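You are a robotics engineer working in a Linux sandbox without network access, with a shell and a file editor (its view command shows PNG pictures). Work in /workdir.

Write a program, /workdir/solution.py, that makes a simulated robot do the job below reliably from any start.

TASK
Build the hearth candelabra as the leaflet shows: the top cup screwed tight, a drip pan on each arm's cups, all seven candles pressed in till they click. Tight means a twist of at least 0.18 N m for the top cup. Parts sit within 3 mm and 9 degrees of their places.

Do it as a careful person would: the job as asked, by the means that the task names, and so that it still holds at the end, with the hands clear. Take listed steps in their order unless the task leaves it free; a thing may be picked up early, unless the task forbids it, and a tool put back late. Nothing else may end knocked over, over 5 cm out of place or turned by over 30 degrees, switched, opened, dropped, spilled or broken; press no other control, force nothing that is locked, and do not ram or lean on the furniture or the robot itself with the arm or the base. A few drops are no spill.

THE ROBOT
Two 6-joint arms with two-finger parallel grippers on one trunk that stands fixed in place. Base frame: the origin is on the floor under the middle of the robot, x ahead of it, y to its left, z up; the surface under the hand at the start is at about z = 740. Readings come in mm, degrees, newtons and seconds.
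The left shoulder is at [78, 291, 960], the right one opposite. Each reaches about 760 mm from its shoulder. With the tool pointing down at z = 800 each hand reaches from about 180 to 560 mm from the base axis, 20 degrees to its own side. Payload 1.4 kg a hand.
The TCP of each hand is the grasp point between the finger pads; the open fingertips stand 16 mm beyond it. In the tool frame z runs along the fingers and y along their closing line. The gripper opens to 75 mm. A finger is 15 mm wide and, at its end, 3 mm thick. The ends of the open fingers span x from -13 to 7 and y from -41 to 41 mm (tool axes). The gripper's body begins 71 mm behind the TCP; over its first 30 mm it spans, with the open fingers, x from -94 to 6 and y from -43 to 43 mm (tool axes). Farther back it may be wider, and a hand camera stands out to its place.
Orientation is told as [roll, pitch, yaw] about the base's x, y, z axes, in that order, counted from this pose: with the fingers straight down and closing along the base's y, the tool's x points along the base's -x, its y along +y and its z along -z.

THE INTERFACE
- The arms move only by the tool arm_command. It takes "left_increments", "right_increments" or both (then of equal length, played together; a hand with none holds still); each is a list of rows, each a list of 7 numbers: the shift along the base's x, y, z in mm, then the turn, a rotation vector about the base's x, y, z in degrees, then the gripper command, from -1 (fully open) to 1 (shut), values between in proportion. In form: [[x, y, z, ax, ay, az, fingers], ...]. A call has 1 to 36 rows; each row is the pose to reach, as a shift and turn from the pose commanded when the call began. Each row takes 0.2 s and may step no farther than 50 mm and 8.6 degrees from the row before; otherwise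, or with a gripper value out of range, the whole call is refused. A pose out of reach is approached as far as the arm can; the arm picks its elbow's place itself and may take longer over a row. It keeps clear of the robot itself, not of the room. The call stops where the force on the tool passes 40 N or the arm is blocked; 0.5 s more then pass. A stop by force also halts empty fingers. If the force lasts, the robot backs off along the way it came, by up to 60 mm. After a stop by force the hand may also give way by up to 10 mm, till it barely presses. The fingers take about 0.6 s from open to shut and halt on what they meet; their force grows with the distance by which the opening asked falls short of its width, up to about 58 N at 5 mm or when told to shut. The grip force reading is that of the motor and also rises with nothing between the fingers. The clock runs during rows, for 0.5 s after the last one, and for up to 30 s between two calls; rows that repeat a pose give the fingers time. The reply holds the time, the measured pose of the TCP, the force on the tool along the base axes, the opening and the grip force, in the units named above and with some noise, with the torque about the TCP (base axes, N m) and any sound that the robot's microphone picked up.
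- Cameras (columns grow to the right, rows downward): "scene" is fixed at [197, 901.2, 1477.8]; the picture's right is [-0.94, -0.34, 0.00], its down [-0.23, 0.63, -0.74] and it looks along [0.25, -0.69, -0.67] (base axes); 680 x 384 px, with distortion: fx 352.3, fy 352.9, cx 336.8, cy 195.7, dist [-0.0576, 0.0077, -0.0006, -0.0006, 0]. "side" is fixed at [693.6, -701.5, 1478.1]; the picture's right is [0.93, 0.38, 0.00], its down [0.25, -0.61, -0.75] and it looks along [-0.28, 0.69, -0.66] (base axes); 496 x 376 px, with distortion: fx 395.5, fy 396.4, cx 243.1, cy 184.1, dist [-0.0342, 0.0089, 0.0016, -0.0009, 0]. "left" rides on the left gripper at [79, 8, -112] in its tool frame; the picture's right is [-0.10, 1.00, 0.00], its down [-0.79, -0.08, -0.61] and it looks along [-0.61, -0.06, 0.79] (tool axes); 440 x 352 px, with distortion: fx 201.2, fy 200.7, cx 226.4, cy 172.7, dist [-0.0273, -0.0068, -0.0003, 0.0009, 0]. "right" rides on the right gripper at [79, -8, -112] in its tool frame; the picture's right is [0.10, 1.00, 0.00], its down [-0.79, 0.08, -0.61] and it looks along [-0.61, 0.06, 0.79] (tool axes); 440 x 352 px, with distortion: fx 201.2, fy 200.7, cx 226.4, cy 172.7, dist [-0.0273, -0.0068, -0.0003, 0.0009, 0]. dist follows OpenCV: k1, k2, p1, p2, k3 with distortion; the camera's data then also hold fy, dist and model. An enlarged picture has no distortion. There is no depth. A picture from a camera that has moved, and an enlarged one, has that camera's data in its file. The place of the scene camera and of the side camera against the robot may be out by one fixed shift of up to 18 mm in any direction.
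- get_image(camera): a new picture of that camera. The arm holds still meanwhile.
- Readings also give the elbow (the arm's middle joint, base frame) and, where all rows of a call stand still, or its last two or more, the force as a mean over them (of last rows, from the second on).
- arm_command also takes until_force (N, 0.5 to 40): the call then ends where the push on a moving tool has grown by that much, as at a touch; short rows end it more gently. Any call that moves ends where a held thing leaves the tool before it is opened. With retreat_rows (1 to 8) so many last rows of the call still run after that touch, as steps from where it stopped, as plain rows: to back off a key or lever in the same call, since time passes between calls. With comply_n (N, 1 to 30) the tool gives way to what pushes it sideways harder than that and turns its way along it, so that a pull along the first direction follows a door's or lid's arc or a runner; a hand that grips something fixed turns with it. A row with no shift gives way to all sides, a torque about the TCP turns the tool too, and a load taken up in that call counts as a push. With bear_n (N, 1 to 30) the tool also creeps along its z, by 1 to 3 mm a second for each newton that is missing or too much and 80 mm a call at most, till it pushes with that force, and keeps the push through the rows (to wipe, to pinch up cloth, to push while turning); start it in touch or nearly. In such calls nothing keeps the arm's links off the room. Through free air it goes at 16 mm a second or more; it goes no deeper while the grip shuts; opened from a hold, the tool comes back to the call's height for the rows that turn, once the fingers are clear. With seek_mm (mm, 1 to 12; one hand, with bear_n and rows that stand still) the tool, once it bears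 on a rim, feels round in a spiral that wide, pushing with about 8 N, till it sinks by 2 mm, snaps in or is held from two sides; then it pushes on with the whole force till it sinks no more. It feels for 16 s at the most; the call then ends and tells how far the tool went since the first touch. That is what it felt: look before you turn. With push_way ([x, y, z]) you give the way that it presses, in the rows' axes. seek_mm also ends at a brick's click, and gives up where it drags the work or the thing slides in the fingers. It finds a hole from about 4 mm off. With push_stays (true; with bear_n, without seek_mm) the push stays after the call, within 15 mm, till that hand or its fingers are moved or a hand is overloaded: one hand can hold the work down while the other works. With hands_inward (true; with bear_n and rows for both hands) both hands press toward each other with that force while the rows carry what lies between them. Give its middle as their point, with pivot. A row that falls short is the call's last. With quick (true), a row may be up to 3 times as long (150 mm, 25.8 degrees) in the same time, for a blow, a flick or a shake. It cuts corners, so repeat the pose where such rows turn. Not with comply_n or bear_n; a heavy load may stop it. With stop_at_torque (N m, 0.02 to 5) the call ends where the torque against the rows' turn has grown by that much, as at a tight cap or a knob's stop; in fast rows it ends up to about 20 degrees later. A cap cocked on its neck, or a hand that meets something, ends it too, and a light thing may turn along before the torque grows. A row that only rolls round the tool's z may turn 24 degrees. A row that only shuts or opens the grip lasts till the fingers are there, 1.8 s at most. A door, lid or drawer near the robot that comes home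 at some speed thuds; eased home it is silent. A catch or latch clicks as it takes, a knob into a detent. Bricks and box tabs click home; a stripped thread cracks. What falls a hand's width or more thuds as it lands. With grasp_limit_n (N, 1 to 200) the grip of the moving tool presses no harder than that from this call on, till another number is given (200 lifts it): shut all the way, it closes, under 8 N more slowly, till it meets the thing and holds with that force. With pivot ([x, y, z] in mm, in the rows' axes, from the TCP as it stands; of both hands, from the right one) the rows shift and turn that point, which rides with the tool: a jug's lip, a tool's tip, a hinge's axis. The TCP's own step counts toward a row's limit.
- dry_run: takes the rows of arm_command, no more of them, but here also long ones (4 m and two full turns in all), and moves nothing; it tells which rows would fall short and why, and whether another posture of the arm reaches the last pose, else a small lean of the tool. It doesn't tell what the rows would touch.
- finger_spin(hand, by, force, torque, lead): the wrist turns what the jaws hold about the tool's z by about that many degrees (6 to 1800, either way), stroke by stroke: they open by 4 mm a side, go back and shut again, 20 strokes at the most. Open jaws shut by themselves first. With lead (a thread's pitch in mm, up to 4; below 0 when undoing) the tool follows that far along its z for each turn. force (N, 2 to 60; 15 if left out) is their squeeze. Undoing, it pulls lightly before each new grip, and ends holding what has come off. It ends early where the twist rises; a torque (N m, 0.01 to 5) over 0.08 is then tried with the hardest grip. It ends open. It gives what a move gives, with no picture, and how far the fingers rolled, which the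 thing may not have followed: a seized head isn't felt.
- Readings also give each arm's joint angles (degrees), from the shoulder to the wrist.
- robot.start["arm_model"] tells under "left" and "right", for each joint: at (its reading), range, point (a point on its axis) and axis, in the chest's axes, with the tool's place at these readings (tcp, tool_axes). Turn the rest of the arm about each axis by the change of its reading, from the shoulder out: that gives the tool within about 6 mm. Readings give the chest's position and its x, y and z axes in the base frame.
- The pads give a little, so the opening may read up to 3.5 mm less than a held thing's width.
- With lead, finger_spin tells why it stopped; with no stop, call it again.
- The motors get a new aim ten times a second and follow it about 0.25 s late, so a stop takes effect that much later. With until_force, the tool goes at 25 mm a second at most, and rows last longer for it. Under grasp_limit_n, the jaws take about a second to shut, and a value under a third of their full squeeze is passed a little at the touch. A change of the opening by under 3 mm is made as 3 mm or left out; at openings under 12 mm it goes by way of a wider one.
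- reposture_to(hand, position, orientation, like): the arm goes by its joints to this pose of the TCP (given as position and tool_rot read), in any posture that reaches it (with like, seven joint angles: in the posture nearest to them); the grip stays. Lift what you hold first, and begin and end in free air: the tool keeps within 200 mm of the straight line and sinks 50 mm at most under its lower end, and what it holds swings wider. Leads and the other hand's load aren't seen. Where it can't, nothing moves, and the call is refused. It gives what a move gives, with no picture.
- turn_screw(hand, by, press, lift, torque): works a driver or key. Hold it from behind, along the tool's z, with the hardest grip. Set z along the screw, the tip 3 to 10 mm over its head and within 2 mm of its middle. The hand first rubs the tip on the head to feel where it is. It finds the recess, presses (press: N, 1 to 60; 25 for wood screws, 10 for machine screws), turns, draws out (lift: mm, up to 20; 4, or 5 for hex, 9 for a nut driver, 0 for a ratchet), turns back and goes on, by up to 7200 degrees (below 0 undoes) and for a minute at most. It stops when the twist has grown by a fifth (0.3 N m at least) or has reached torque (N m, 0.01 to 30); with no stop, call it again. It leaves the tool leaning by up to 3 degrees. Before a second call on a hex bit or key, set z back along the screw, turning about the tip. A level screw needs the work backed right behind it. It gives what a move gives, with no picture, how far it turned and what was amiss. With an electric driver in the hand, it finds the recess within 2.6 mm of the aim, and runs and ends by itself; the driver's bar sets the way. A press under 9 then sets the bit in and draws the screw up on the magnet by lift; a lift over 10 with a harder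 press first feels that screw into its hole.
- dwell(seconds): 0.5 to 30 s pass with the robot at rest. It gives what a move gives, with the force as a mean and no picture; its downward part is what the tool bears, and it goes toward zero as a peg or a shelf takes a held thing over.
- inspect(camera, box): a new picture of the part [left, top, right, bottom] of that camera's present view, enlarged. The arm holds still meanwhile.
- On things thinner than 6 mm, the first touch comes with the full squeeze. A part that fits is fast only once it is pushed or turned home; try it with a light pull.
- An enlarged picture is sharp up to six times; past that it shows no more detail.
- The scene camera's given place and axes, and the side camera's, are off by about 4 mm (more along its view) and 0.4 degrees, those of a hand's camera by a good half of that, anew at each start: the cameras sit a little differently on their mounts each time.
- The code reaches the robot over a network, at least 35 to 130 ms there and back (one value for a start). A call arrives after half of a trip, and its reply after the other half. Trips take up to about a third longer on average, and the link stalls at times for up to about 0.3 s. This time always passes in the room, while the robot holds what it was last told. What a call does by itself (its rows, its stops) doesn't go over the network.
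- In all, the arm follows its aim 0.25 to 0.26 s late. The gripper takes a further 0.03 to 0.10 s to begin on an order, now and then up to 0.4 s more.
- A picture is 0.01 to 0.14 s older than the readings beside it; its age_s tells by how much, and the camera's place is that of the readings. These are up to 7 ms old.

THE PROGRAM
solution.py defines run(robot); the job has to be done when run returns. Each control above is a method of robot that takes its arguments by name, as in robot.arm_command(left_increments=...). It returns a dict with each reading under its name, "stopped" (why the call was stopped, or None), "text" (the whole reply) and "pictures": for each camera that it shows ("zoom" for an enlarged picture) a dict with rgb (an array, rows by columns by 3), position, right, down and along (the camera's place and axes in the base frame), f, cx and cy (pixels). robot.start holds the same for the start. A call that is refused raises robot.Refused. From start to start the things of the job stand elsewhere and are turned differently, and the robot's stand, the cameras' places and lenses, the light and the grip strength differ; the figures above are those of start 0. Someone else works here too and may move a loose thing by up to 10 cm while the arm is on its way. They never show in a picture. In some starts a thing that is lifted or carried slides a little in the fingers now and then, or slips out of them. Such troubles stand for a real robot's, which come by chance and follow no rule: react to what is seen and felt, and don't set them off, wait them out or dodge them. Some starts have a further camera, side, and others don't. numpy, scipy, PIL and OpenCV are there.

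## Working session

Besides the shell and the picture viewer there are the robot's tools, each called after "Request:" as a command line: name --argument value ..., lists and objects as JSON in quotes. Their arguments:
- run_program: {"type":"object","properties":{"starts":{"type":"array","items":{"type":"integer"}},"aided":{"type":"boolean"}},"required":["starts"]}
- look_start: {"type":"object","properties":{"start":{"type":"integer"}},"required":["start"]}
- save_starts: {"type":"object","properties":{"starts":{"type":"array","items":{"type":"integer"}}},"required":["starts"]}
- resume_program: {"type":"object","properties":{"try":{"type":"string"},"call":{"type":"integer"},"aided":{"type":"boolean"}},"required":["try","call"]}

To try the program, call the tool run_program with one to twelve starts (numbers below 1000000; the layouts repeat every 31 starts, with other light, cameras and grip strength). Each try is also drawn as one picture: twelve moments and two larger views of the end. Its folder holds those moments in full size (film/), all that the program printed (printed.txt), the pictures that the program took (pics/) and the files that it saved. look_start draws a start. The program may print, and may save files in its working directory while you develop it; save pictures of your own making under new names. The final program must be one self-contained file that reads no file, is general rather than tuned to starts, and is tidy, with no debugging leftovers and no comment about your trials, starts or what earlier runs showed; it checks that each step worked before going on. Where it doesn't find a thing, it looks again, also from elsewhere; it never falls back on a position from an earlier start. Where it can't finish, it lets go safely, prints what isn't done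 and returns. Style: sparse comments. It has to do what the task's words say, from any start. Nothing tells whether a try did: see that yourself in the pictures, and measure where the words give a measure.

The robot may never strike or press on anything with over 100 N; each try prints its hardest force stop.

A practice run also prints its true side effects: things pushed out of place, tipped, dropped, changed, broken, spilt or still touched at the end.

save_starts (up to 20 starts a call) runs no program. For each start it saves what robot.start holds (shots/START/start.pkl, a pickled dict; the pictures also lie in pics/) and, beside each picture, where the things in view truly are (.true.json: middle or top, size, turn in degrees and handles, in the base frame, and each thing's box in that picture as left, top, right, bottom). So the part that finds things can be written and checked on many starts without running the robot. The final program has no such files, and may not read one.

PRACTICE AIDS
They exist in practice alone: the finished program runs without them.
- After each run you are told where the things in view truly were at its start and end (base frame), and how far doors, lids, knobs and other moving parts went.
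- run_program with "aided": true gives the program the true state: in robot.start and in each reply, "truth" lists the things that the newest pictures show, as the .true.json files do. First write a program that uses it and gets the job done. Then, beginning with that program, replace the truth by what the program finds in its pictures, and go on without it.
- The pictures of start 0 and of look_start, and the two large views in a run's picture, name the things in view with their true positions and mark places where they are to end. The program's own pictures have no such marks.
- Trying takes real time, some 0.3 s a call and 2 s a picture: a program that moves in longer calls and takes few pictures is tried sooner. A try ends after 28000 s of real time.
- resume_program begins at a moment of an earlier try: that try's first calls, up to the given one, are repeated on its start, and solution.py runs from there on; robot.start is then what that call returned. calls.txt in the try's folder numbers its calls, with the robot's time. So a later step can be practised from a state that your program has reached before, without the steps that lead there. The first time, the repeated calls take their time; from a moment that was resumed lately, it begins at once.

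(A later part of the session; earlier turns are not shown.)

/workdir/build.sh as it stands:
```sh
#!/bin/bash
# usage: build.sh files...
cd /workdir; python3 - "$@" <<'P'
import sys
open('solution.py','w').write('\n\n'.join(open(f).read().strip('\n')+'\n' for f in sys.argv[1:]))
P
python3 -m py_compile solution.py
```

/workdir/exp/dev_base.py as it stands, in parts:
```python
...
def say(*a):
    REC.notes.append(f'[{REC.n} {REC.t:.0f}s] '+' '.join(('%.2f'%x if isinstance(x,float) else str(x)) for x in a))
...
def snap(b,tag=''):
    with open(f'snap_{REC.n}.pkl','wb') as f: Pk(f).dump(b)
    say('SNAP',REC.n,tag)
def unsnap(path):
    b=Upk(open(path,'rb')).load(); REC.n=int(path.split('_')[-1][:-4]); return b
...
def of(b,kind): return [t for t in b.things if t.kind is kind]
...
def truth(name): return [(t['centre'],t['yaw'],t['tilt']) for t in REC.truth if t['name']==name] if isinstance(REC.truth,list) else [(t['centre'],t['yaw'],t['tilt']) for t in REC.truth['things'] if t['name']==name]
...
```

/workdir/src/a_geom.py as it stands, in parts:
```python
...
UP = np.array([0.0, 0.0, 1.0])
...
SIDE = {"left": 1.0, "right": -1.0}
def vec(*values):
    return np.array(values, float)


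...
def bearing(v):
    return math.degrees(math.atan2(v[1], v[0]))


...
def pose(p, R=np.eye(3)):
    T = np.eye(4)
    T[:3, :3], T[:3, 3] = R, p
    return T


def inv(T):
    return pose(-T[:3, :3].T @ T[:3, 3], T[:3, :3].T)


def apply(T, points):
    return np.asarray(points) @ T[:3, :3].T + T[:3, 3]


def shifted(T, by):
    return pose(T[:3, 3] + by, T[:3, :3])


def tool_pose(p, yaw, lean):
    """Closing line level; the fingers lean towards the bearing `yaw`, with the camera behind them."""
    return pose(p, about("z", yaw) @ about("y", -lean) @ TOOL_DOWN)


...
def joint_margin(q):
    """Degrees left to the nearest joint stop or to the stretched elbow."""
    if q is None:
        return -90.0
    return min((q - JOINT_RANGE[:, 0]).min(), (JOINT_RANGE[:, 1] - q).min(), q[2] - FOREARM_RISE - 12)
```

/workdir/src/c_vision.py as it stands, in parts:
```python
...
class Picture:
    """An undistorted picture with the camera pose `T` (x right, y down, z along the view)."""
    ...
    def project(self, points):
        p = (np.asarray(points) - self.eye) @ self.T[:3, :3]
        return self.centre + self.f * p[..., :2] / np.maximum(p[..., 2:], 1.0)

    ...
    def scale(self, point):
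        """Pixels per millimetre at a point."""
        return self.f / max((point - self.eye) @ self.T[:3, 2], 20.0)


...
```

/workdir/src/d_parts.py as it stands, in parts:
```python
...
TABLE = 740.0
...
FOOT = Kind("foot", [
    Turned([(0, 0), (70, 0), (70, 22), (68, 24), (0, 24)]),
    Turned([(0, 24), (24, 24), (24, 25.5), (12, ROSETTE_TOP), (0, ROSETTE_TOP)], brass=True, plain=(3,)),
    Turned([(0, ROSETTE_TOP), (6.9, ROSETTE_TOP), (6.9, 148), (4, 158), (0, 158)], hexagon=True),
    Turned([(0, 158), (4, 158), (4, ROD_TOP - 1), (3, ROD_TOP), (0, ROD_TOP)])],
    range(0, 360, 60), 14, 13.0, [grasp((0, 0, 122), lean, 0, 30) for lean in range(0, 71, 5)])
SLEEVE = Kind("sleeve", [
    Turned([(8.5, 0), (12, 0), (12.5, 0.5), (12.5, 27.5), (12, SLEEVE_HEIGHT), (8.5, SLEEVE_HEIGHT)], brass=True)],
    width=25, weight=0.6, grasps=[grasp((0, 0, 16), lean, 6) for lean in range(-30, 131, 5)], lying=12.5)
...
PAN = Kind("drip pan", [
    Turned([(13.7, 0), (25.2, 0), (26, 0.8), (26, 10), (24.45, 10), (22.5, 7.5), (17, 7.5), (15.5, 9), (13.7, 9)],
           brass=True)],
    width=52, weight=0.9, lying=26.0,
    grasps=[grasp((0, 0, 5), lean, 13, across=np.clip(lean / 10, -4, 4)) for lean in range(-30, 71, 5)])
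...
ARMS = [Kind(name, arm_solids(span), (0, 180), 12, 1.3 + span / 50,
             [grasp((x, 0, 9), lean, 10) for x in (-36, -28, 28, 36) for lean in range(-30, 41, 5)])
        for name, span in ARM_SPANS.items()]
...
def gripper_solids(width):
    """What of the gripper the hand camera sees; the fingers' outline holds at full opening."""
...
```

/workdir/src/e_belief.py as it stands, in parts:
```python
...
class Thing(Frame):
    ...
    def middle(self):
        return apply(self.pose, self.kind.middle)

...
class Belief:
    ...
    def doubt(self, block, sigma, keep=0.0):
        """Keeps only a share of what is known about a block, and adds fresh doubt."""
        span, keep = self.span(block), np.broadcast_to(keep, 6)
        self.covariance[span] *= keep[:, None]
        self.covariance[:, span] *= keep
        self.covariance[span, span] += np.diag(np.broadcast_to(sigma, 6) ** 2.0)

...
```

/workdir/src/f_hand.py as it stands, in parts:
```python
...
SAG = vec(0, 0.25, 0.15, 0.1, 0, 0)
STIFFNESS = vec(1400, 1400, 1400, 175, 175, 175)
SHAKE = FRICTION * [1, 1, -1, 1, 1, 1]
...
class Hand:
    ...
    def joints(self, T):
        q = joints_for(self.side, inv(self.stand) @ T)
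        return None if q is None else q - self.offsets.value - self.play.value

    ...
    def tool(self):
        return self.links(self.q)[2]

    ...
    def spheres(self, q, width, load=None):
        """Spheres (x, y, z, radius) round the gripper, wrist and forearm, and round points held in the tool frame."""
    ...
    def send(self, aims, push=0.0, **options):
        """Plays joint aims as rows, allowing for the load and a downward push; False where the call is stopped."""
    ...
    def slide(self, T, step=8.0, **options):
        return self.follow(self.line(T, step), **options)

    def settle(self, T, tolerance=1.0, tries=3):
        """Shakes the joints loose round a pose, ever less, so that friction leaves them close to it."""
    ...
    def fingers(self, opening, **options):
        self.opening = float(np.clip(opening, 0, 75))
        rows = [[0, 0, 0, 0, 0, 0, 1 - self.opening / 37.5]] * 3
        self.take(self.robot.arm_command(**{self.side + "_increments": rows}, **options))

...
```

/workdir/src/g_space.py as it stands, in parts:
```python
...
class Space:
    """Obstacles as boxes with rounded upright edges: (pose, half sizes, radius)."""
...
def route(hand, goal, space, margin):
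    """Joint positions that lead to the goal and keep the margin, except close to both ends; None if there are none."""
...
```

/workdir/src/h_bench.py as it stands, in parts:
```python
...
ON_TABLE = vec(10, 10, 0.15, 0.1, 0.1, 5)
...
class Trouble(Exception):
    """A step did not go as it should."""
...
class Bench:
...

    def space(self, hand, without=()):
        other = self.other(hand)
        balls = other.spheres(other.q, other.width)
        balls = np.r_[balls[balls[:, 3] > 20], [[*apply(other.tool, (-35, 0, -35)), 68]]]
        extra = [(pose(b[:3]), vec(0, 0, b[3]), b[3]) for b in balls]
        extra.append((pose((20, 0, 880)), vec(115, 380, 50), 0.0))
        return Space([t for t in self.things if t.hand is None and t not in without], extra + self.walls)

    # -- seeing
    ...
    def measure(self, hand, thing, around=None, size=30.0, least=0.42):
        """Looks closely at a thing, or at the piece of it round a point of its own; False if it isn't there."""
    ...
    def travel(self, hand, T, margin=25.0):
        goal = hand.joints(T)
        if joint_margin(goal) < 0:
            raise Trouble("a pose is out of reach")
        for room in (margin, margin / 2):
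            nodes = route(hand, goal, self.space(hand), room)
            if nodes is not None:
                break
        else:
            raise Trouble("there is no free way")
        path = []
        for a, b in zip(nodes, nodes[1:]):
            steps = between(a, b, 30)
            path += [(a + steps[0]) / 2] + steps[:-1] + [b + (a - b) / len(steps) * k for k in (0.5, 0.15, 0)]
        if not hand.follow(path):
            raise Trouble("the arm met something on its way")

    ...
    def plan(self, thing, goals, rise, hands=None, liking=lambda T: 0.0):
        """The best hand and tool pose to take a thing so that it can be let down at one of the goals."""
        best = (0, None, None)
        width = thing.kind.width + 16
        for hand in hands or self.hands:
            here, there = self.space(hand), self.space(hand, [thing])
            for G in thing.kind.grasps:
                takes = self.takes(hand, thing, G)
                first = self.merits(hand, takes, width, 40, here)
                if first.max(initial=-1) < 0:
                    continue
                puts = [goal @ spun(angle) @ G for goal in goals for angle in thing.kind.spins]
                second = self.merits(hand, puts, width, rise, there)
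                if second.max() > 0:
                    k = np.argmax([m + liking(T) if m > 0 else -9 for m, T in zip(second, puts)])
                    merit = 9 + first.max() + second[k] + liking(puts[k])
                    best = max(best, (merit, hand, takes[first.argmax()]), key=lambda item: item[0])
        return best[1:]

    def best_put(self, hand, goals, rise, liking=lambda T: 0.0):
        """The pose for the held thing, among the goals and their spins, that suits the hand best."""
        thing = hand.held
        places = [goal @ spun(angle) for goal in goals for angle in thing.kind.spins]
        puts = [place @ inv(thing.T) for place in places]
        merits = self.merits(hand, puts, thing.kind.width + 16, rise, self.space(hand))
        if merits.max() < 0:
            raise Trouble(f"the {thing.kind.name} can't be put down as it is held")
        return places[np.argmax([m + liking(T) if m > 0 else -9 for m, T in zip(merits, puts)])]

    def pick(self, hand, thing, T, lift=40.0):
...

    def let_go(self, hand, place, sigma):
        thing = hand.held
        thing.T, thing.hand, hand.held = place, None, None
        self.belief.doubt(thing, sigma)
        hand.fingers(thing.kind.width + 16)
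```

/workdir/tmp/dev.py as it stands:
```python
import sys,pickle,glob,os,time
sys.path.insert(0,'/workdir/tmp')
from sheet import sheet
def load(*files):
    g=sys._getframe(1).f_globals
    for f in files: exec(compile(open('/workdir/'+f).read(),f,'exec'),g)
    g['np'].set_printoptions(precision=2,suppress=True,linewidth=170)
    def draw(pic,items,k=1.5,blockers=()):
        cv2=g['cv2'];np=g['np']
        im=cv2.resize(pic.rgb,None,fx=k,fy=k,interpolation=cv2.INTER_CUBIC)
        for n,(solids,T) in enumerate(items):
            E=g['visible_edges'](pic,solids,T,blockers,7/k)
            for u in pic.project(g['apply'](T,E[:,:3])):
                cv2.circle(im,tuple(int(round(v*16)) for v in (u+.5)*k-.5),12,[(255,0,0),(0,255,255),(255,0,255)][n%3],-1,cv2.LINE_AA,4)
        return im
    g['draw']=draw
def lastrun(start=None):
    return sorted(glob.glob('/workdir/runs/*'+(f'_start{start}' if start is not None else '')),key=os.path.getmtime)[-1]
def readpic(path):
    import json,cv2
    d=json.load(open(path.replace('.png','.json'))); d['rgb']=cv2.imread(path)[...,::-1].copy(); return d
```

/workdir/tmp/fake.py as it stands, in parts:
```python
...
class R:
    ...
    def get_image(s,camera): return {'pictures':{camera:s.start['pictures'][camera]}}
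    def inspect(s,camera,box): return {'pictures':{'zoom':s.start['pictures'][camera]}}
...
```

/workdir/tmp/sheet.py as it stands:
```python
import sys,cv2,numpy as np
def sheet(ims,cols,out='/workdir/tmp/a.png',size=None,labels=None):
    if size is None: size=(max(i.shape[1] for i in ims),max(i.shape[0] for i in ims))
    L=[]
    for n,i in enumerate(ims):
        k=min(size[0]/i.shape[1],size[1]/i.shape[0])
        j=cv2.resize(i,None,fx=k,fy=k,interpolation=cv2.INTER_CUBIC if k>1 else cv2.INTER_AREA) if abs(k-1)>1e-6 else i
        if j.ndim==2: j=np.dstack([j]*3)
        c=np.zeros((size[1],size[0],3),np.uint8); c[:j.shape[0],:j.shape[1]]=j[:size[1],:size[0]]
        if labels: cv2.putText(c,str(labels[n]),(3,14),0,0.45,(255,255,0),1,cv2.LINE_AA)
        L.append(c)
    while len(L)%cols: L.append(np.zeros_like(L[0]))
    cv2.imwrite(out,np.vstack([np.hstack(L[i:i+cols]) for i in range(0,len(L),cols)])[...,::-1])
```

```bash
cd /workdir && cat runs/009_start0/notes.txt | cut -c1-420
cat > tmp/fits.py <<'P'
"""fits.py RUN n1 n2 ... | name : draws logged fits"""
from dev import *
load('src/a_geom.py','src/b_shapes.py','src/c_vision.py','src/d_parts.py')
KINDS={k.name:k for k in [v for v in list(globals().values()) if isinstance(v,Kind)]+ARMS}
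def rundir(a): return sorted(glob.glob(f'/workdir/runs/{a}*'))[0] if not os.path.isdir(a) else a
def getfits(run):
    calls,fits=pickle.load(open(run+'/log.pkl','rb')); first=calls[0][0]
    return calls,fits
def picof(run,f):
    pic=Picture(readpic(glob.glob(f"{run}/pics/{f['n']:03d}_*.png")[0])); pic.T=f['cam']; return pic
def solids_of(n): return KINDS[n].solids if n in KINDS else gripper_solids(75 if n=='gripper' else n[1])
def blockers_of(f): return [(solids_of(n),w) for n,w in f['blockers']]
if __name__=='__main__':
    run=rundir(sys.argv[1]); calls,fits=getfits(run)
    sel=[f for f in fits if str(f['n']) in sys.argv[2:] or f['name'] in sys.argv[2:] or (sys.argv[2]=='bad' and f['support']<.5)][:12]
    k=1.5 if len(sel)<=4 else 1.2 if len(sel)<=6 else 1
    sheet([draw(picof(run,f),[(solids_of(f['name']),f['T'])],k,blockers_of(f)) for f in sel],2 if len(sel)<=4 else 3 if len(sel)<=9 else 4,labels=['%d %s %.2f'%(f['n'],f['name'],f['support']) for f in sel])
P
```

```text
[1 1s] t: 0.8
left_position: [302.1, 151.9, 967.5]
left_tool_rot: [0.5, -1.6, -0.6]
left_contact_force: [-0.5, -0.6, 0.1]
left_wrist_torque: [0.01, -0.05, 0.0]
left_gripper_width: 75.0
left_finger_force: 0.0
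left_joint angles: [28.0, 9.9, 0.0, 96.3, 72.6, 91.2, 27.4]
left_elbow: [117.9, 268.9, 1220.0]
right_position: [298.4, -151.9, 968.0]
right_tool_rot: [1.3, -0.4, 0.2]
right_contact_force: [0.5, 0.4, -0.3]
right_wrist_torque: [0.0, 0.01, 0.02]
right_gripper_width: 75.0
right_finger_force: 0.0
right_joint angles: [27.2, 9.4, 0.0, 97.1, 72.6, 89.0, 27.0]
right_elbow: [116.1, -270.8, 1220.0]
chest po
[2 1s]   fit gripper sup 0.95 n 152 d [-1.9 -1.2  0.3 -0.   0.2  0.2] sd [2.5 2.5 2.5 0.2 0.2 0.2]
[2 1s] mount [  77.78    8.88 -111.77]
[3 2s] t: 1.9
left_position: [302.1, 151.9, 967.5]
left_tool_rot: [0.5, -1.6, -0.6]
left_contact_force: [0.0, -0.2, 0.6]
left_wrist_torque: [0.0, -0.04, 0.02]
left_gripper_width: 75.0
left_finger_force: 0.0
left_joint angles: [28.0, 9.9, 0.0, 96.3, 72.6, 91.2, 27.4]
left_elbow: [117.9, 268.9, 1220.0]
right_position: [298.4, -151.9, 968.0]
right_tool_rot: [1.3, -0.4, 0.2]
right_contact_force: [1.4, -0.2, -0.4]
right_wrist_torque: [0.01, -0.01, -0.03]
right_gripper_width: 75.0
right_finger_force: 0.1
right_joint angles: [27.2, 9.4, 0.0, 97.1, 72.6, 89.0, 27.0]
right_elbow: [116.1, -270.8, 1220.0]
chest
[4 2s]   fit gripper sup 0.93 n 151 d [ 0.5  0.6  0.4 -0.   0.1 -0.2] sd [2.5 2.5 2.5 0.2 0.2 0.2]
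[4 2s] mount [  80.06   -8.34 -111.78]
[5 5s] after travel [ 1.9  4.   2.4  0.4 -0.6  0.2]
[7 13s] settled [ 0.1  0.1  0.  -0.  -0.1  0.1] [ 0.04 -0.2   0.4  -0.15 -0.05  0.02]
[8 13s]   fit sleeve sup 0.88 n 124 d [22.5 15.6  8.2  1.1 -2.4  0. ] sd [28.6 21.4 15.8  2.4  3.3  5.8]
[9 13s]   fit drip pan sup 0.92 n 443 d [-0.6  7.8 -0.1  0.6 -0.1  0. ] sd [12.6 12.7  1.9  0.7  0.7  5.5]
[10 13s]   fit drip pan sup 0.81 n 586 d [-4.9 -4.2  0.3  0.  -0.1  0. ] sd [11.5 12.1  1.3  0.4  0.4  5.4]
[11 13s]   fit rack sup 0.79 n 153 d [-14.1  -8.8  -0.    0.   -0.1  -3.6] sd [12.6 12.4  1.3  0.3  0.2  5.4]
[12 18s] after travel [-1.   0.3 -0.2 -0.1  0.3  0.1]
[13 22s] settled [ 0.3  0.2 -0.4 -0.   0.2 -0. ] [ 0.07 -0.08  0.32 -0.1  -0.08 -0.02]
[14 22s]   fit drip pan sup 0.92 n 542 d [-3.9 -5.  -1.2 -0.7  0.3 -0. ] sd [11.6 11.4  2.2  0.6  0.6  5.2]
[15 22s]   fit drip pan sup 0.86 n 582 d [-4.6 -2.6  0.6 -0.3  0.  -0. ] sd [11.4 11.   1.3  0.4  0.4  5.2]
[16 22s]   fit rack sup 0.83 n 245 d [ 1.4 -3.2 -0.9 -0.1  0.1 -0. ] sd [4.5 3.1 1.1 0.3 0.3 0.5]
[17 26s] after travel [ 1.2 -1.8  3.1 -0.3 -0.2 -0.1]
[20 38s] settled [ 0.3  0.2  0.3 -0.1  0.  -0.2] [ 0.04  0.07 -0.11 -0.11 -0.02 -0.02]
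[21 38s]   fit drip pan sup 0.86 n 582 d [-0.1 -0.  -0.2 -0.1  0.1 -0. ] sd [3.9 3.2 1.8 0.5 0.5 5. ]
[21 38s] right [-0.03  0.2   0.29  2.71  0.84  4.1 ] [  69.67 -299.33  959.54] [-0.05 -0.21 -0.08]
[22 42s] after travel [ 3.4  0.6  0.   0.2 -0.2 -0.2]
[23 46s] settled [-0.5 -0.7 -0.3 -0.1 -0.1 -0. ] [-0.01 -0.1   0.16 -0.09 -0.06  0.01]
[24 46s]   fit foot sup 0.68 n 416 d [-5.2 -3.2 -4.4 -0.5  2.4 -0.2] sd [27.9 18.2 16.1  2.3  3.3  5.9]
[25 46s]   fit long arm sup 0.82 n 348 d [ 7.4 -0.1 -0.1  0.1  0.1 -0.8] sd [13.2 12.4  2.3  0.4  0.3  5.3]
[26 46s]   fit sleeve sup 0.80 n 229 d [ 2.   1.1 -0.6  0.7  0.3  0. ] sd [11.6 11.5  0.9  0.2  0.3  5.2]
[27 46s]   fit medium arm sup 0.81 n 385 d [ 3.   0.3 -0.8 -0.1  0.1  0.3] sd [11.2 11.1  0.8  0.2  0.2  5.2]
[28 46s]   fit drip pan sup 0.87 n 517 d [ 2.4  0.2 -1.   0.3  0.   0. ] sd [11.1 11.1  0.7  0.2  0.2  5.2]
[29 46s]   fit top cup sup 0.79 n 244 d [ 1.8 -0.2 -0.6  0.2  0.   0.1] sd [11.2 11.2  0.7  0.2  0.2  5.2]
[30 52s] after travel [-0.6  1.1 -1.6  0.1  0.2  0. ]
[31 56s] settled [ 0.5 -0.2  0.6  0.  -0.2  0. ] [-0.04 -0.12  0.14 -0.14 -0.02  0.03]
[32 56s]   fit foot sup 0.67 n 570 d [-1.9  1.7  4.1 -0.1 -0.1  0. ] sd [6.3 3.7 3.3 0.5 0.6 1.8]
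[33 56s]   fit sleeve sup 0.84 n 227 d [ 2.1  1.7 -2.2  0.4  0.1  0. ] sd [6.3 5.3 0.9 0.2 0.2 4.9]
[34 56s]   fit drip pan sup 0.83 n 629 d [ 0.3 -3.3 -1.3 -0.1  0.2 -0. ] sd [0.8 1.4 0.8 0.2 0.2 5. ]
[35 61s] after travel [ 1.6 -0.8  1.7 -0.5 -0.4  0.1]
[37 69s] settled [-0.1 -0.1 -0.3  0.1  0.1 -0.2] [ 0.01  0.03 -0.11 -0.07 -0.01 -0.09]
[38 69s]   fit foot sup 0.67 n 745 d [0.2 2.  0.9 0.1 0.6 0.3] sd [2.9 3.2 3.3 0.5 0.5 1.2]
[39 69s]   fit sleeve sup 0.76 n 265 d [ 0.6 -2.4 -1.8  0.1  0.3 -0. ] sd [0.7 0.8 0.8 0.2 0.2 4.8]
[40 69s]   fit drip pan sup 0.94 n 688 d [-0.2  0.2 -1.5  0.2  0.4 -0. ] sd [0.3 0.4 0.7 0.2 0.2 5. ]
[41 69s]   fit drip pan sup 0.81 n 588 d [-1.6 -4.3 -2.3 -0.   0.4  0. ] sd [0.4 0.6 0.5 0.2 0.2 5. ]
[42 69s]   fit drip pan sup 0.76 n 599 d [-1.3 -2.5 -2.2  0.   0.4 -0. ] sd [10.3 10.4  0.5  0.2  0.2  5. ]
[42 69s] left [-0.05 -0.01 -0.29 -2.07 -0.78 -0.1 ] [ 52.62 304.35 960.06] [ 0.29 -0.02 -0.25]
[42 69s] foot [484.39 114.29 827.27] 90.54
[42 69s] sleeve [242. 247. 754.] 20.00
[42 69s] long arm [519.04 432.63 760.  ] -0.59
[42 69s] sleeve [451.11 263.7  754.  ] 71.03
[42 69s] medium arm [475.47 339.31 759.99] 0.69
[42 69s] sleeve [358.5   53.06 753.49] 158.79
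[42 69s] short arm [344. 578. 760.] 23.00
[42 69s] drip pan [280.6   10.47 745.21] 153.81
[42 69s] drip pan [428.18 -53.04 745.14] 163.01
[42 69s] drip pan [ 339.88 -252.6   745.  ] 150.96
[42 69s] drip pan [392.52 240.32 744.98] 92.04
[42 69s] drip pan [ 352.46 -400.53  744.98] 12.99
[42 69s] drip pan [539.54  -9.4  744.96] -50.07
[42 69s] top cup [325.73 205.25 755.69] 100.69
[42 69s] rack [ 506.06 -216.66  753.98] -94.78
[42 69s] candle [ 490.  -135.   790.5] -94.00
[42 69s] candle [ 541.87 -138.63  790.5 ] -94.00
[42 69s] candle [ 486.37 -186.87  790.5 ] -94.00
[42 69s] candle [ 538.25 -190.5   790.5 ] -94.00
[42 69s] candle [ 482.75 -238.75  790.5 ] -94.00
[42 69s] candle [ 534.62 -242.37  790.5 ] -94.00
[42 69s] candle [ 479.12 -290.62  790.5 ] -94.00
[42 69s] SNAP 42 
[42 69s] plan [484.4  114.25 862.27] [-22.63  49.78  59.42  64.01   4.36  23.38]
[44 78s]   fit foot sup 0.69 n 641 d [-0.   1.2  2.5 -0.  -0.5 -0.1] sd [2.7 2.8 1.8 0.3 0.4 1.7]
[52 104s] width 13.80 [ -2.    1.1 -13.3] [ 0.05 -0.57  0.45 -0.2  -0.11 -0.05]
[53 106s] lift 10 [-1.5  0.3 -3.4  0.2  0.4 -0.1] [  1.8   0.1 -14.1] [-0.05  0.19  0.42 -0.17  0.02 -0.02] [ 0.    4.09  2.23 -0.82  0.34  0.07]
[54 108s] lift 20 [-1.2  0.9 -5.2  0.2  0.6  0. ] [  2.1   0.  -14.3] [ 0.06  0.44  0.4  -0.22 -0.06 -0.02] [ 0.    4.09  2.23 -0.88  0.35  0.07]
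[55 111s] lift 30 [-1.4  1.3 -4.5  0.3  0.7  0. ] [  2.9  -1.7 -13.3] [ 0.08  0.46  0.19  0.1  -0.01 -0.04] [ 0.    4.09  2.23 -0.92  0.34  0.08]
[56 115s] settle [-2.5  1.5 -7.1  0.5  0.9 -0. ] [  0.4   0.5 -15. ] [ 0.03  0.2   0.34  0.   -0.01 -0.02]
[57 115s] [([480.0, 118.0, 849.0], 91.0, 1)]
[57 115s] SNAP 57 
```

```bash
cd /workdir/tmp && python3 fits.py 009 44 38 41 25
```

```text
Traceback (most recent call last):
  File "/workdir/tmp/fits.py", line 17, in <module>
    sheet([draw(picof(run,f),[(solids_of(f['name']),f['T'])],k,blockers_of(f)) for f in sel],2 if len(sel)<=4 else 3 if len(sel)<=9 else 4,labels=['%d %s %.2f'%(f['n'],f['name'],f['support']) for f in sel])
                ~~~~~^^^^^^^
  File "/workdir/tmp/fits.py", line 10, in picof
    pic=Picture(readpic(glob.glob(f"{run}/pics/{f['n']:03d}_*.png")[0])); pic.T=f['cam']; return pic
                        ~~~~~~~~~~~~~~~~~~~~~~~~~~~~~~~~~~~~~~~~~~~^^^
IndexError: list index out of range
```

View /workdir/tmp/a.png

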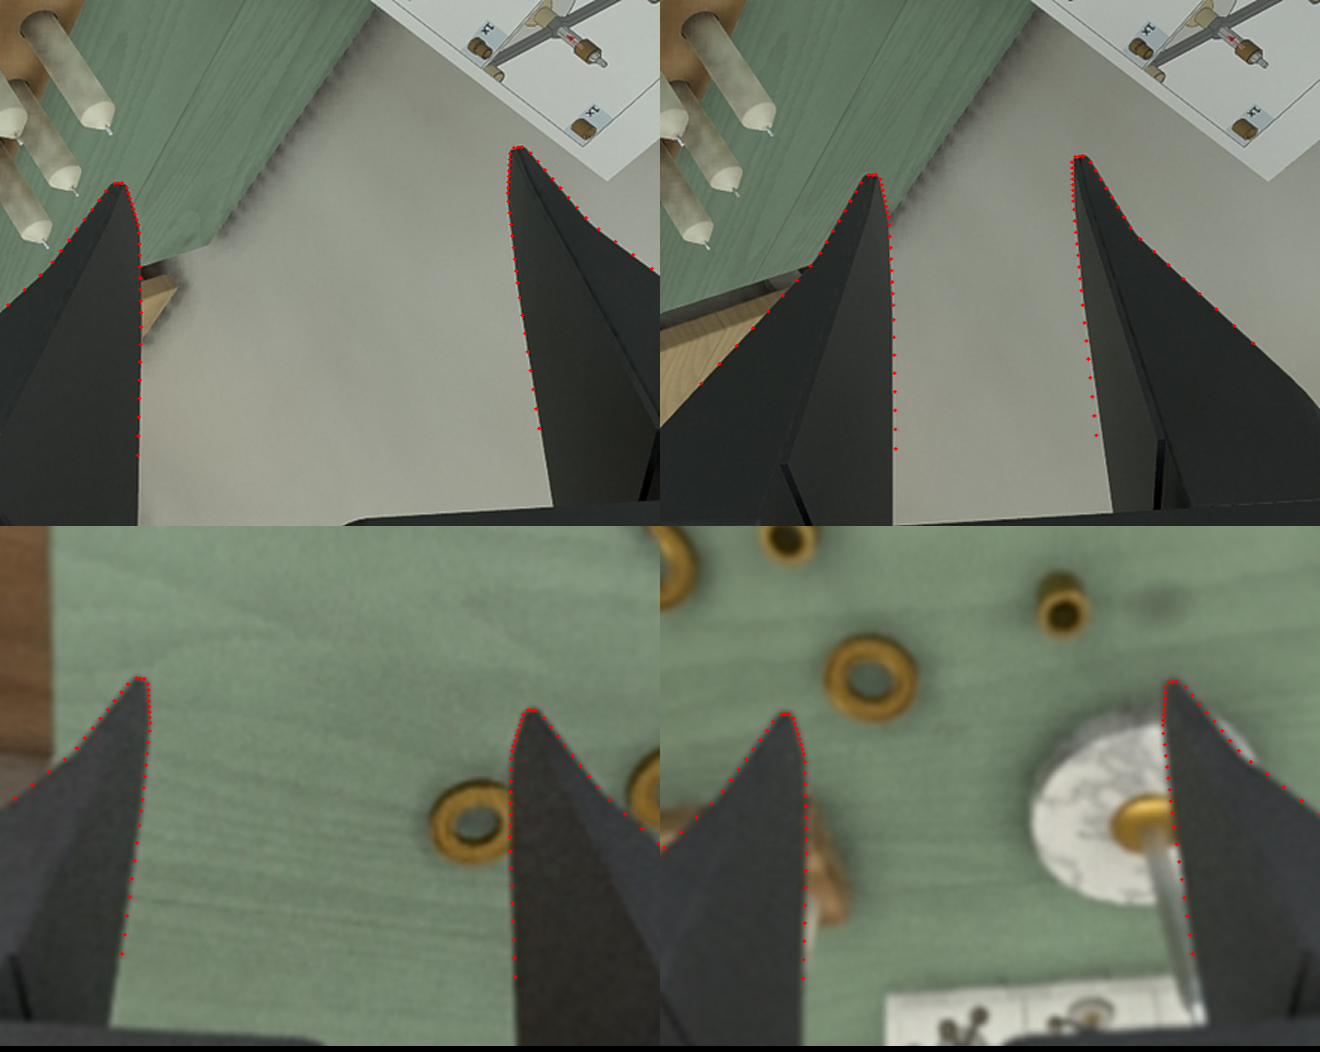

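```bash
cd /workdir && ls runs/009_start0/pics/*.png | xargs -n1 basename | tr '\n' ' '; grep -n inspect runs/009_start0/calls.txt | cut -d' ' -f1 | tr '\n' ' '
```

```text
000_left.png 000_right.png 000_scene.png 000_side.png 002_zoom.png 004_zoom.png 009_zoom.png 010_zoom.png 011_zoom.png 012_zoom.png 017_zoom.png 018_zoom.png 019_zoom.png 026_zoom.png 030_zoom.png 031_zoom.png 032_zoom.png 033_zoom.png 034_zoom.png 035_zoom.png 039_zoom.png 040_zoom.png 041_zoom.png 047_zoom.png 048_zoom.png 049_zoom.png 050_zoom.png 051_zoom.png 054_zoom.png 072_side.png 2:2 4:4 8:8 9:9 10:10 11:11 14:14 15:15 16:16 21:21 24:24 25:25 26:26 27:27 28:28 29:29 32:32 33:33 34:34 38:38 39:39 40:40 41:41 42:42 44:44 
```

```bash
cd /workdir/tmp && python3 - <<'P'
s=open('fits.py').read()
s=s.replace('''    pic=Picture(readpic(glob.glob(f"{run}/pics/{f['n']:03d}_*.png")[0])); pic.T=f['cam']; return pic''','''    pic=Picture(readpic(picmap(run)[f['n']])); pic.T=f['cam']; return pic
@functools.lru_cache(None)
def picmap(run):
    calls,_=getfits(run); ns=[c[0] for c in calls if c[1] in('inspect','get_image')]
    fs=sorted((f for f in glob.glob(run+'/pics/*.png') if not os.path.basename(f).startswith('000')),key=lambda f:int(os.path.basename(f).split('_')[0]))
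    return dict(zip(ns[::-1],fs[::-1]))''')
open('fits.py','w').write(s)
P
python3 fits.py 009 44 38 41 25
```

```text
(no output)
```

View /workdir/tmp/a.png

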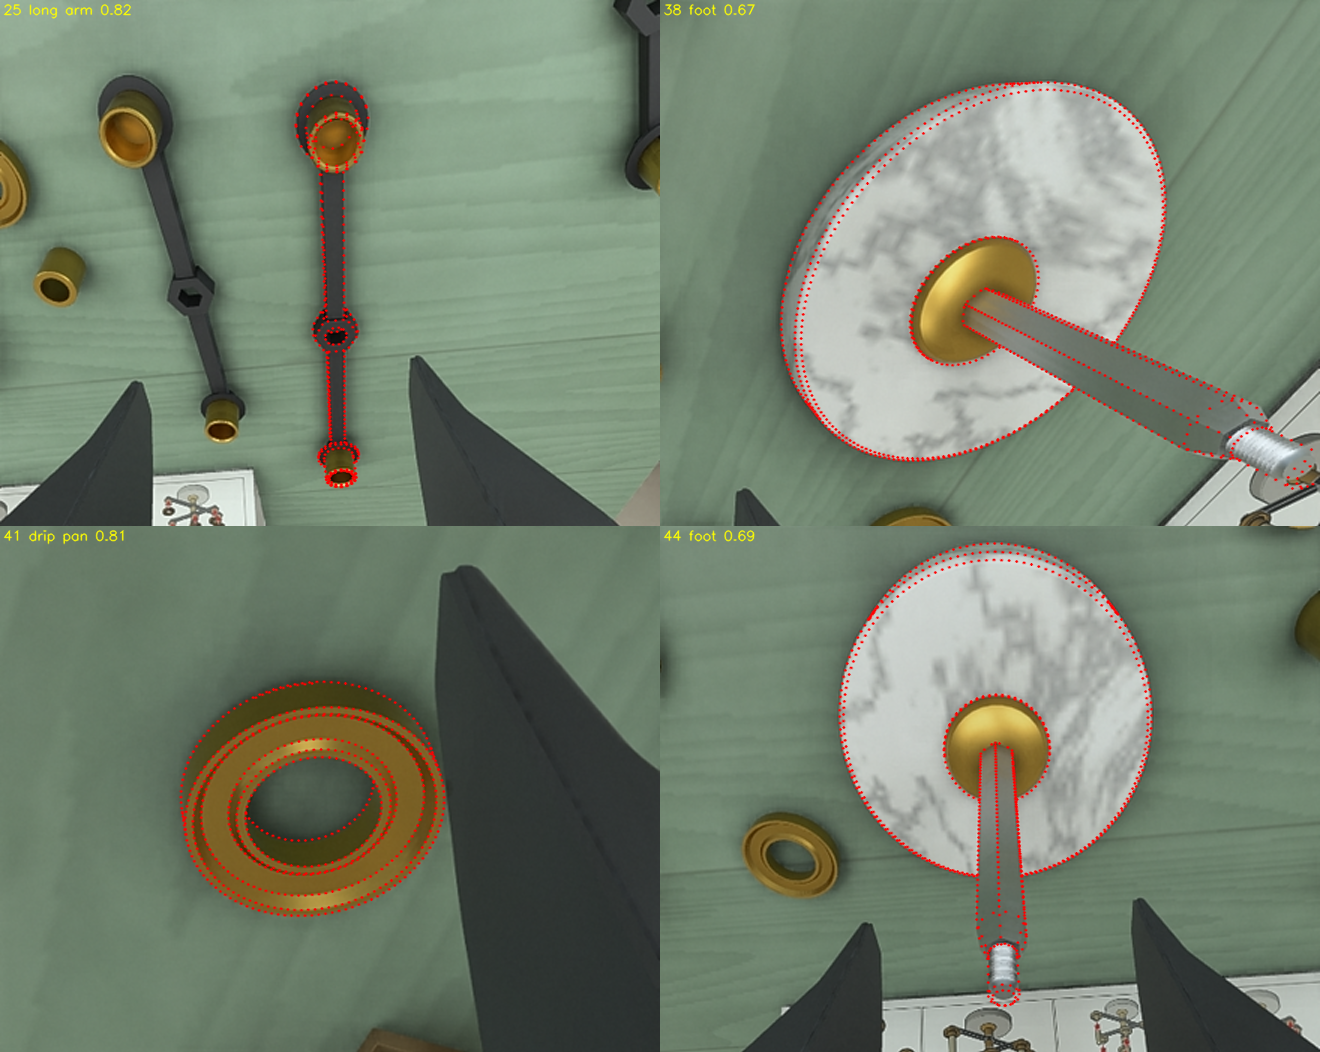

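```bash
cd /workdir && python3 - <<'P'
s=open('src/h_bench.py').read()
s=s.replace('''    def space(self, hand, without=()):
        other = self.other(hand)
        balls = other.spheres(other.q, other.width)
        balls = np.r_[balls[balls[:, 3] > 20], [[*apply(other.tool, (-35, 0, -35)), 68]]]
        extra = [(pose(b[:3]), vec(0, 0, b[3]), b[3]) for b in balls]
        extra.append((pose((20, 0, 880)), vec(115, 380, 50), 0.0))
        return Space([t for t in self.things if t.hand is None and t not in without], extra + self.walls)
''','''    def space(self, without=(), other=None):
        extra = [(pose((20, 0, 880)), vec(115, 380, 50), 0.0)] + self.walls
        if other:
            balls = other.spheres(other.q, other.width)
            balls = np.r_[balls[balls[:, 3] > 20], [[*apply(other.tool, (-35, 0, -35)), 68]]]
            extra += [(pose(b[:3]), vec(0, 0, b[3]), b[3]) for b in balls]
        return Space([t for t in self.things if t.hand is None and t not in without], extra)
''')
s=s.replace('route(hand, goal, self.space(hand), room)','route(hand, goal, self.space(other=self.other(hand)), room)')
s=s.replace('''        for hand in hands or self.hands:
            here, there = self.space(hand), self.space(hand, [thing])
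''','''        here, there = self.space(), self.space([thing])
        for hand in hands or self.hands:
''')
s=s.replace('rise, self.space(hand))','rise, self.space())')
s=s[:s.index('    def let_go')]+'''    def let_go(self, hand, place, sigma):
        thing = hand.held
        thing.T, thing.hand, hand.held = place, None, None
        self.belief.doubt(thing, sigma)
        hand.send([hand.q] * 3)
        hand.fingers(thing.kind.width + 16)

    def park(self, hand):
        T = tool_pose((250, 520 * SIDE[hand.side], TABLE + 250), 35 * SIDE[hand.side], 15)
        if np.linalg.norm(hand.tool[:3, 3] - T[:3, 3]) > 30:
            self.travel(hand, T)

    def bring(self, thing, goals, rise, hands=None, liking=lambda T: 0.0):
        """Takes a thing and holds it `rise` mm above the best of the goals; gives the hand and that goal."""
        hand, T = self.plan(thing, goals, rise, hands, liking)
        if hand is None:
            raise Trouble(f"there is no way to take the {thing.kind.name}")
        self.park(self.other(hand))
        self.pick(hand, thing, T)
        self.measure(hand, thing)
        place = self.best_put(hand, goals, rise, liking)
        self.travel(hand, shifted(place, UP * rise) @ inv(thing.T))
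        return hand, place

    def move(self, thing, goals, hands=None):
        """Puts a thing down elsewhere on the table."""
        hand, place = self.bring(thing, goals, 30, hands)
        T = place @ inv(thing.T)
        hand.settle(shifted(T, UP * 15), 2)
        hand.slide(shifted(T, -UP * 1.5), 3)
        self.let_go(hand, place, ON_TABLE * [0.3, 0.3, 1, 1, 1, 1])
        hand.slide(shifted(hand.tool, UP * 40))
        return self.measure(hand, thing)
'''
open('src/h_bench.py','w').write(s)
s=open('src/f_hand.py').read()
s=s.replace('vec(1400, 1400, 1400, 175, 175, 175)','vec(1300, 1300, 1300, 175, 175, 175)')
open('src/f_hand.py','w').write(s)
s=open('src/d_parts.py').read()
s=s.replace('14, 13.0,','14, 14.0,').replace('(6.9, 148), (4, 158), (0, 158)','(6.9, 145), (4.6, 156), (0, 156)').replace('[(0, 158), (4, 158),','[(0, 156), (4, 156),')
open('src/d_parts.py','w').write(s)
P
cat > exp/e6.py <<'P'
def at(b,kind,x,y): return min(of(b,kind),key=lambda t:np.hypot(t.middle[0]-x,t.middle[1]-y))
def shot(robot,name=None,cam='side',P=None,span=110):
    if P is None: robot.get_image(camera=cam)
    else:
        p=robot.start['pictures'][cam] if 'pictures' in robot.start and cam in (robot.start['pictures'] or {}) else pickle.load(open('/workdir/shots/0/start.pkl','rb'))['pictures'][cam]
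        pic=Picture(p); u=pic.project(np.array(P,float)); s=span*pic.scale(np.array(P,float))
        robot.inspect(camera=cam,box=[float(v) for v in (u[0]-s,u[1]-s*.75,u[0]+s,u[1]+s*.75)])
    if name: say('TRUTH',name,truth(name))
def main(robot):
    b=unsnap('/workdir/runs/009_start0/snap_42.pkl'); L,R=b.hands
    for t,g in ((at(b,SLEEVE,359,53),(250,370)),(at(b,PAN,281,10),(330,-325)),(at(b,PAN,430,-53),(420,-470)),(at(b,PAN,391,239),(250,470))):
        say('MOVE',t.kind.name); b.move(t,[pose((*g,TABLE))]); say('now at',t.middle)
    foot=of(b,FOOT)[0]
    say('MOVE foot'); b.move(foot,[pose((360,40,TABLE))],[L]); say('now at',foot.middle,bearing(foot.T[:3,0]))
    shot(robot,'candelabra foot')
    snap(b)
    for yaw,lean,d in((-40,0,0),(-40,30,0),(-10,45,0),(-80,30,0),(-40,55,0),(-100,-10,0)):
        T=tool_pose(foot.T[:3,3]+[0,0,215],yaw,lean)
        if joint_margin(L.joints(T))<3: continue
        b.travel(L,T); L.settle(T); b.measure(L,foot); b.measure(L,foot,vec(0,0,160),25)
    b.park(L)
P
./build.sh src/[a-h]*.py exp/dev_base.py exp/e6.py
```

```text
(no output)
```

Request:
resume_program --try "runs/009_start0" --call 42 --aided true

```text
start 0: the program ran to its end; ended at 421 s after 116 calls; force stops 0; side effects: none; picture: runs/010_start0/film.png
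truly, at the start (base frame, mm): candelabra foot middle [483.0, 116.0, 827.0], turned 91.0 degrees; brass sleeve middle [242.0, 247.0, 754.0], turned 20.0 degrees; long iron arm middle [515.0, 433.0, 760.0], turned 0.0 degrees; brass sleeve middle [450.0, 263.0, 754.0], turned 71.0 degrees; medium iron arm middle [473.0, 339.0, 760.0], turned 1.0 degrees; brass sleeve middle [359.0, 53.0, 754.0], turned 158.0 degrees; short iron arm middle [344.0, 578.0, 760.0], turned 23.0 degrees; drip pan middle [281.0, 10.0, 745.0], turned 154.0 degrees; drip pan middle [430.0, -53.0, 745.0], turned 163.0 degrees; drip pan middle [343.0, -252.0, 745.0], turned 151.0 degrees; drip pan middle [391.0, 239.0, 745.0], turned 92.0 degrees; drip pan middle [356.0, -400.0, 745.0], turned 13.0 degrees; drip pan middle [542.0, -8.0, 745.0], turned -50.0 degrees; top cup middle [325.0, 203.0, 756.0], turned -78.0 degrees; dinner candle middle [490.0, -135.0, 794.0], turned -94.0 degrees; dinner candle middle [486.0, -187.0, 794.0], turned -94.0 degrees
truly, at the end (base frame, mm): candelabra foot middle [354.0, 42.0, 827.0], turned 60.0 degrees; brass sleeve middle [242.0, 247.0, 754.0], turned 20.0 degrees; long iron arm middle [515.0, 433.0, 760.0], turned 0.0 degrees; brass sleeve middle [450.0, 263.0, 754.0], turned 71.0 degrees; medium iron arm middle [473.0, 339.0, 760.0], turned 1.0 degrees; brass sleeve middle [242.0, 365.0, 754.0], turned -134.0 degrees; short iron arm middle [344.0, 578.0, 760.0], turned 23.0 degrees; drip pan middle [326.0, -323.0, 745.0], turned 96.0 degrees; drip pan middle [415.0, -466.0, 745.0], turned 96.0 degrees; drip pan middle [343.0, -252.0, 745.0], turned 151.0 degrees; drip pan middle [240.0, 462.0, 745.0], turned 132.0 degrees; drip pan middle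 [356.0, -400.0, 745.0], turned 13.0 degrees; drip pan middle [542.0, -8.0, 745.0], turned -50.0 degrees; top cup middle [325.0, 203.0, 756.0], turned -78.0 degrees; dinner candle middle [490.0, -135.0, 794.0], turned -94.0 degrees; dinner candle middle [486.0, -187.0, 794.0], turned -94.0 degrees
calls 158 real 190 cpu 7
```

```bash
cd /workdir && cat runs/010_start0/notes.txt | cut -c1-200; cd tmp; python3 fits.py 010 foot
```

```text
[42 70s] MOVE sleeve
[45 77s]   fit sleeve sup 0.78 n 412 d [ 0.7  0.6  0.  -0.1  0.3  0. ] sd [2.9 2.8 1.5 0.3 0.4 5. ]
[53 101s]   fit sleeve sup 0.83 n 368 d [ 0.2 -0.1 -0.1 -0.1  0.3 -0. ] sd [1.6 1.6 2.  2.4 2.4 1.5]
[61 124s]   fit sleeve sup 0.72 n 360 d [-6.1 -1.5 -0.2  0.2  0.5 -0. ] sd [5.2 4.4 1.4 0.4 0.4 5. ]
[61 124s] now at [248.23 369.37 754.  ]
[61 124s] MOVE drip pan
[64 136s]   fit drip pan sup 0.89 n 853 d [-6.2 -3.   0.9 -0.1 -0.2  0. ] sd [3.6 3.7 2.2 0.5 0.5 5.1]
[72 160s]   fit drip pan sup 0.83 n 937 d [-0.1 -0.   0.3 -0.1 -0.1 -0. ] sd [1.2 1.8 2.  2.7 2.  1.5]
[81 186s]   fit drip pan sup 0.83 n 788 d [-3.6  0.7 -0.7 -0.1 -0.  -0. ] sd [5.1 4.  1.2 0.3 0.4 5. ]
[81 186s] now at [ 328.47 -324.54  744.99]
[81 186s] MOVE drip pan
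[84 197s]   fit drip pan sup 0.80 n 884 d [-1.5  1.4  1.9 -0.1 -0.2 -0. ] sd [2.9 2.8 1.7 0.4 0.4 5.2]
[93 224s]   fit drip pan sup 0.82 n 954 d [ 0.4  0.5  0.8 -0.1 -0.1  0. ] sd [1.5 1.4 2.  2.3 2.4 1.5]
[100 244s]   fit drip pan sup 0.85 n 819 d [-1.5  2.1  1.6 -0.1 -0.2 -0. ] sd [4.5 3.9 1.7 0.4 0.4 5. ]
[100 244s] now at [ 418.8  -468.33  745.01]
[100 244s] MOVE drip pan
[103 255s]   fit drip pan sup 0.82 n 839 d [ 1.  -0.8 -0.6  0.   0.1  0. ] sd [3.1 2.6 1.2 0.3 0.4 5.2]
[111 278s]   fit drip pan sup 0.81 n 912 d [ 0.6 -0.  -0.5  0.2  0.1  0. ] sd [2.  0.6 2.  1.5 3.  1.5]
[118 296s]   fit drip pan sup 0.84 n 823 d [-4.5 -4.3  1.3  0.3  0.2  0. ] sd [4.3 4.  1.2 0.4 0.4 5. ]
[118 296s] now at [247.9  467.02 745.02]
[118 296s] MOVE foot
[121 307s]   fit foot sup 0.67 n 619 d [-0.3  0.5  2.8 -0.1 -0.  -0. ] sd [2.8 2.8 1.6 0.4 0.4 1.7]
[131 339s]   fit foot sup 0.75 n 533 d [ 0.1 -0.2  2.1 -0.   0.  -0.3] sd [5.  2.3 2.  1.5 3.  1.5]
[140 363s]   fit foot sup 0.69 n 578 d [-3.2  1.7  2.5 -0.3 -0.1 -0.1] sd [4.  3.9 1.4 0.4 0.4 5. ]
[140 363s] now at [357.72  41.89 827.03] 59.89
[141 363s] TRUTH candelabra foot [([354.0, 42.0, 827.0], 60.0, 0)]
[141 363s] SNAP 141 
[146 379s]   fit foot sup 0.38 n 317 d [ 0.2  0.3  0.5 -0.1  0.1 -0.2] sd [1.8 1.7 1.6 0.3 0.3 1.2]
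[149 387s]   fit foot sup 0.41 n 292 d [-0.7 -0.5  0.4  0.   0.1 -0.4] sd [1.8 2.  1.8 0.4 0.3 1.2]
[152 396s]   fit foot sup 0.41 n 355 d [ 0.3  0.2  4.2 -0.4  0.3 -0.6] sd [2.1 1.9 1.5 0.3 0.4 1.2]
[157 414s]   fit foot sup 0.35 n 317 d [-0.3 -0.4  3.7 -0.5 -0.1 -0.2] sd [1.9 1.9 2.  0.4 0.4 1.2]
```

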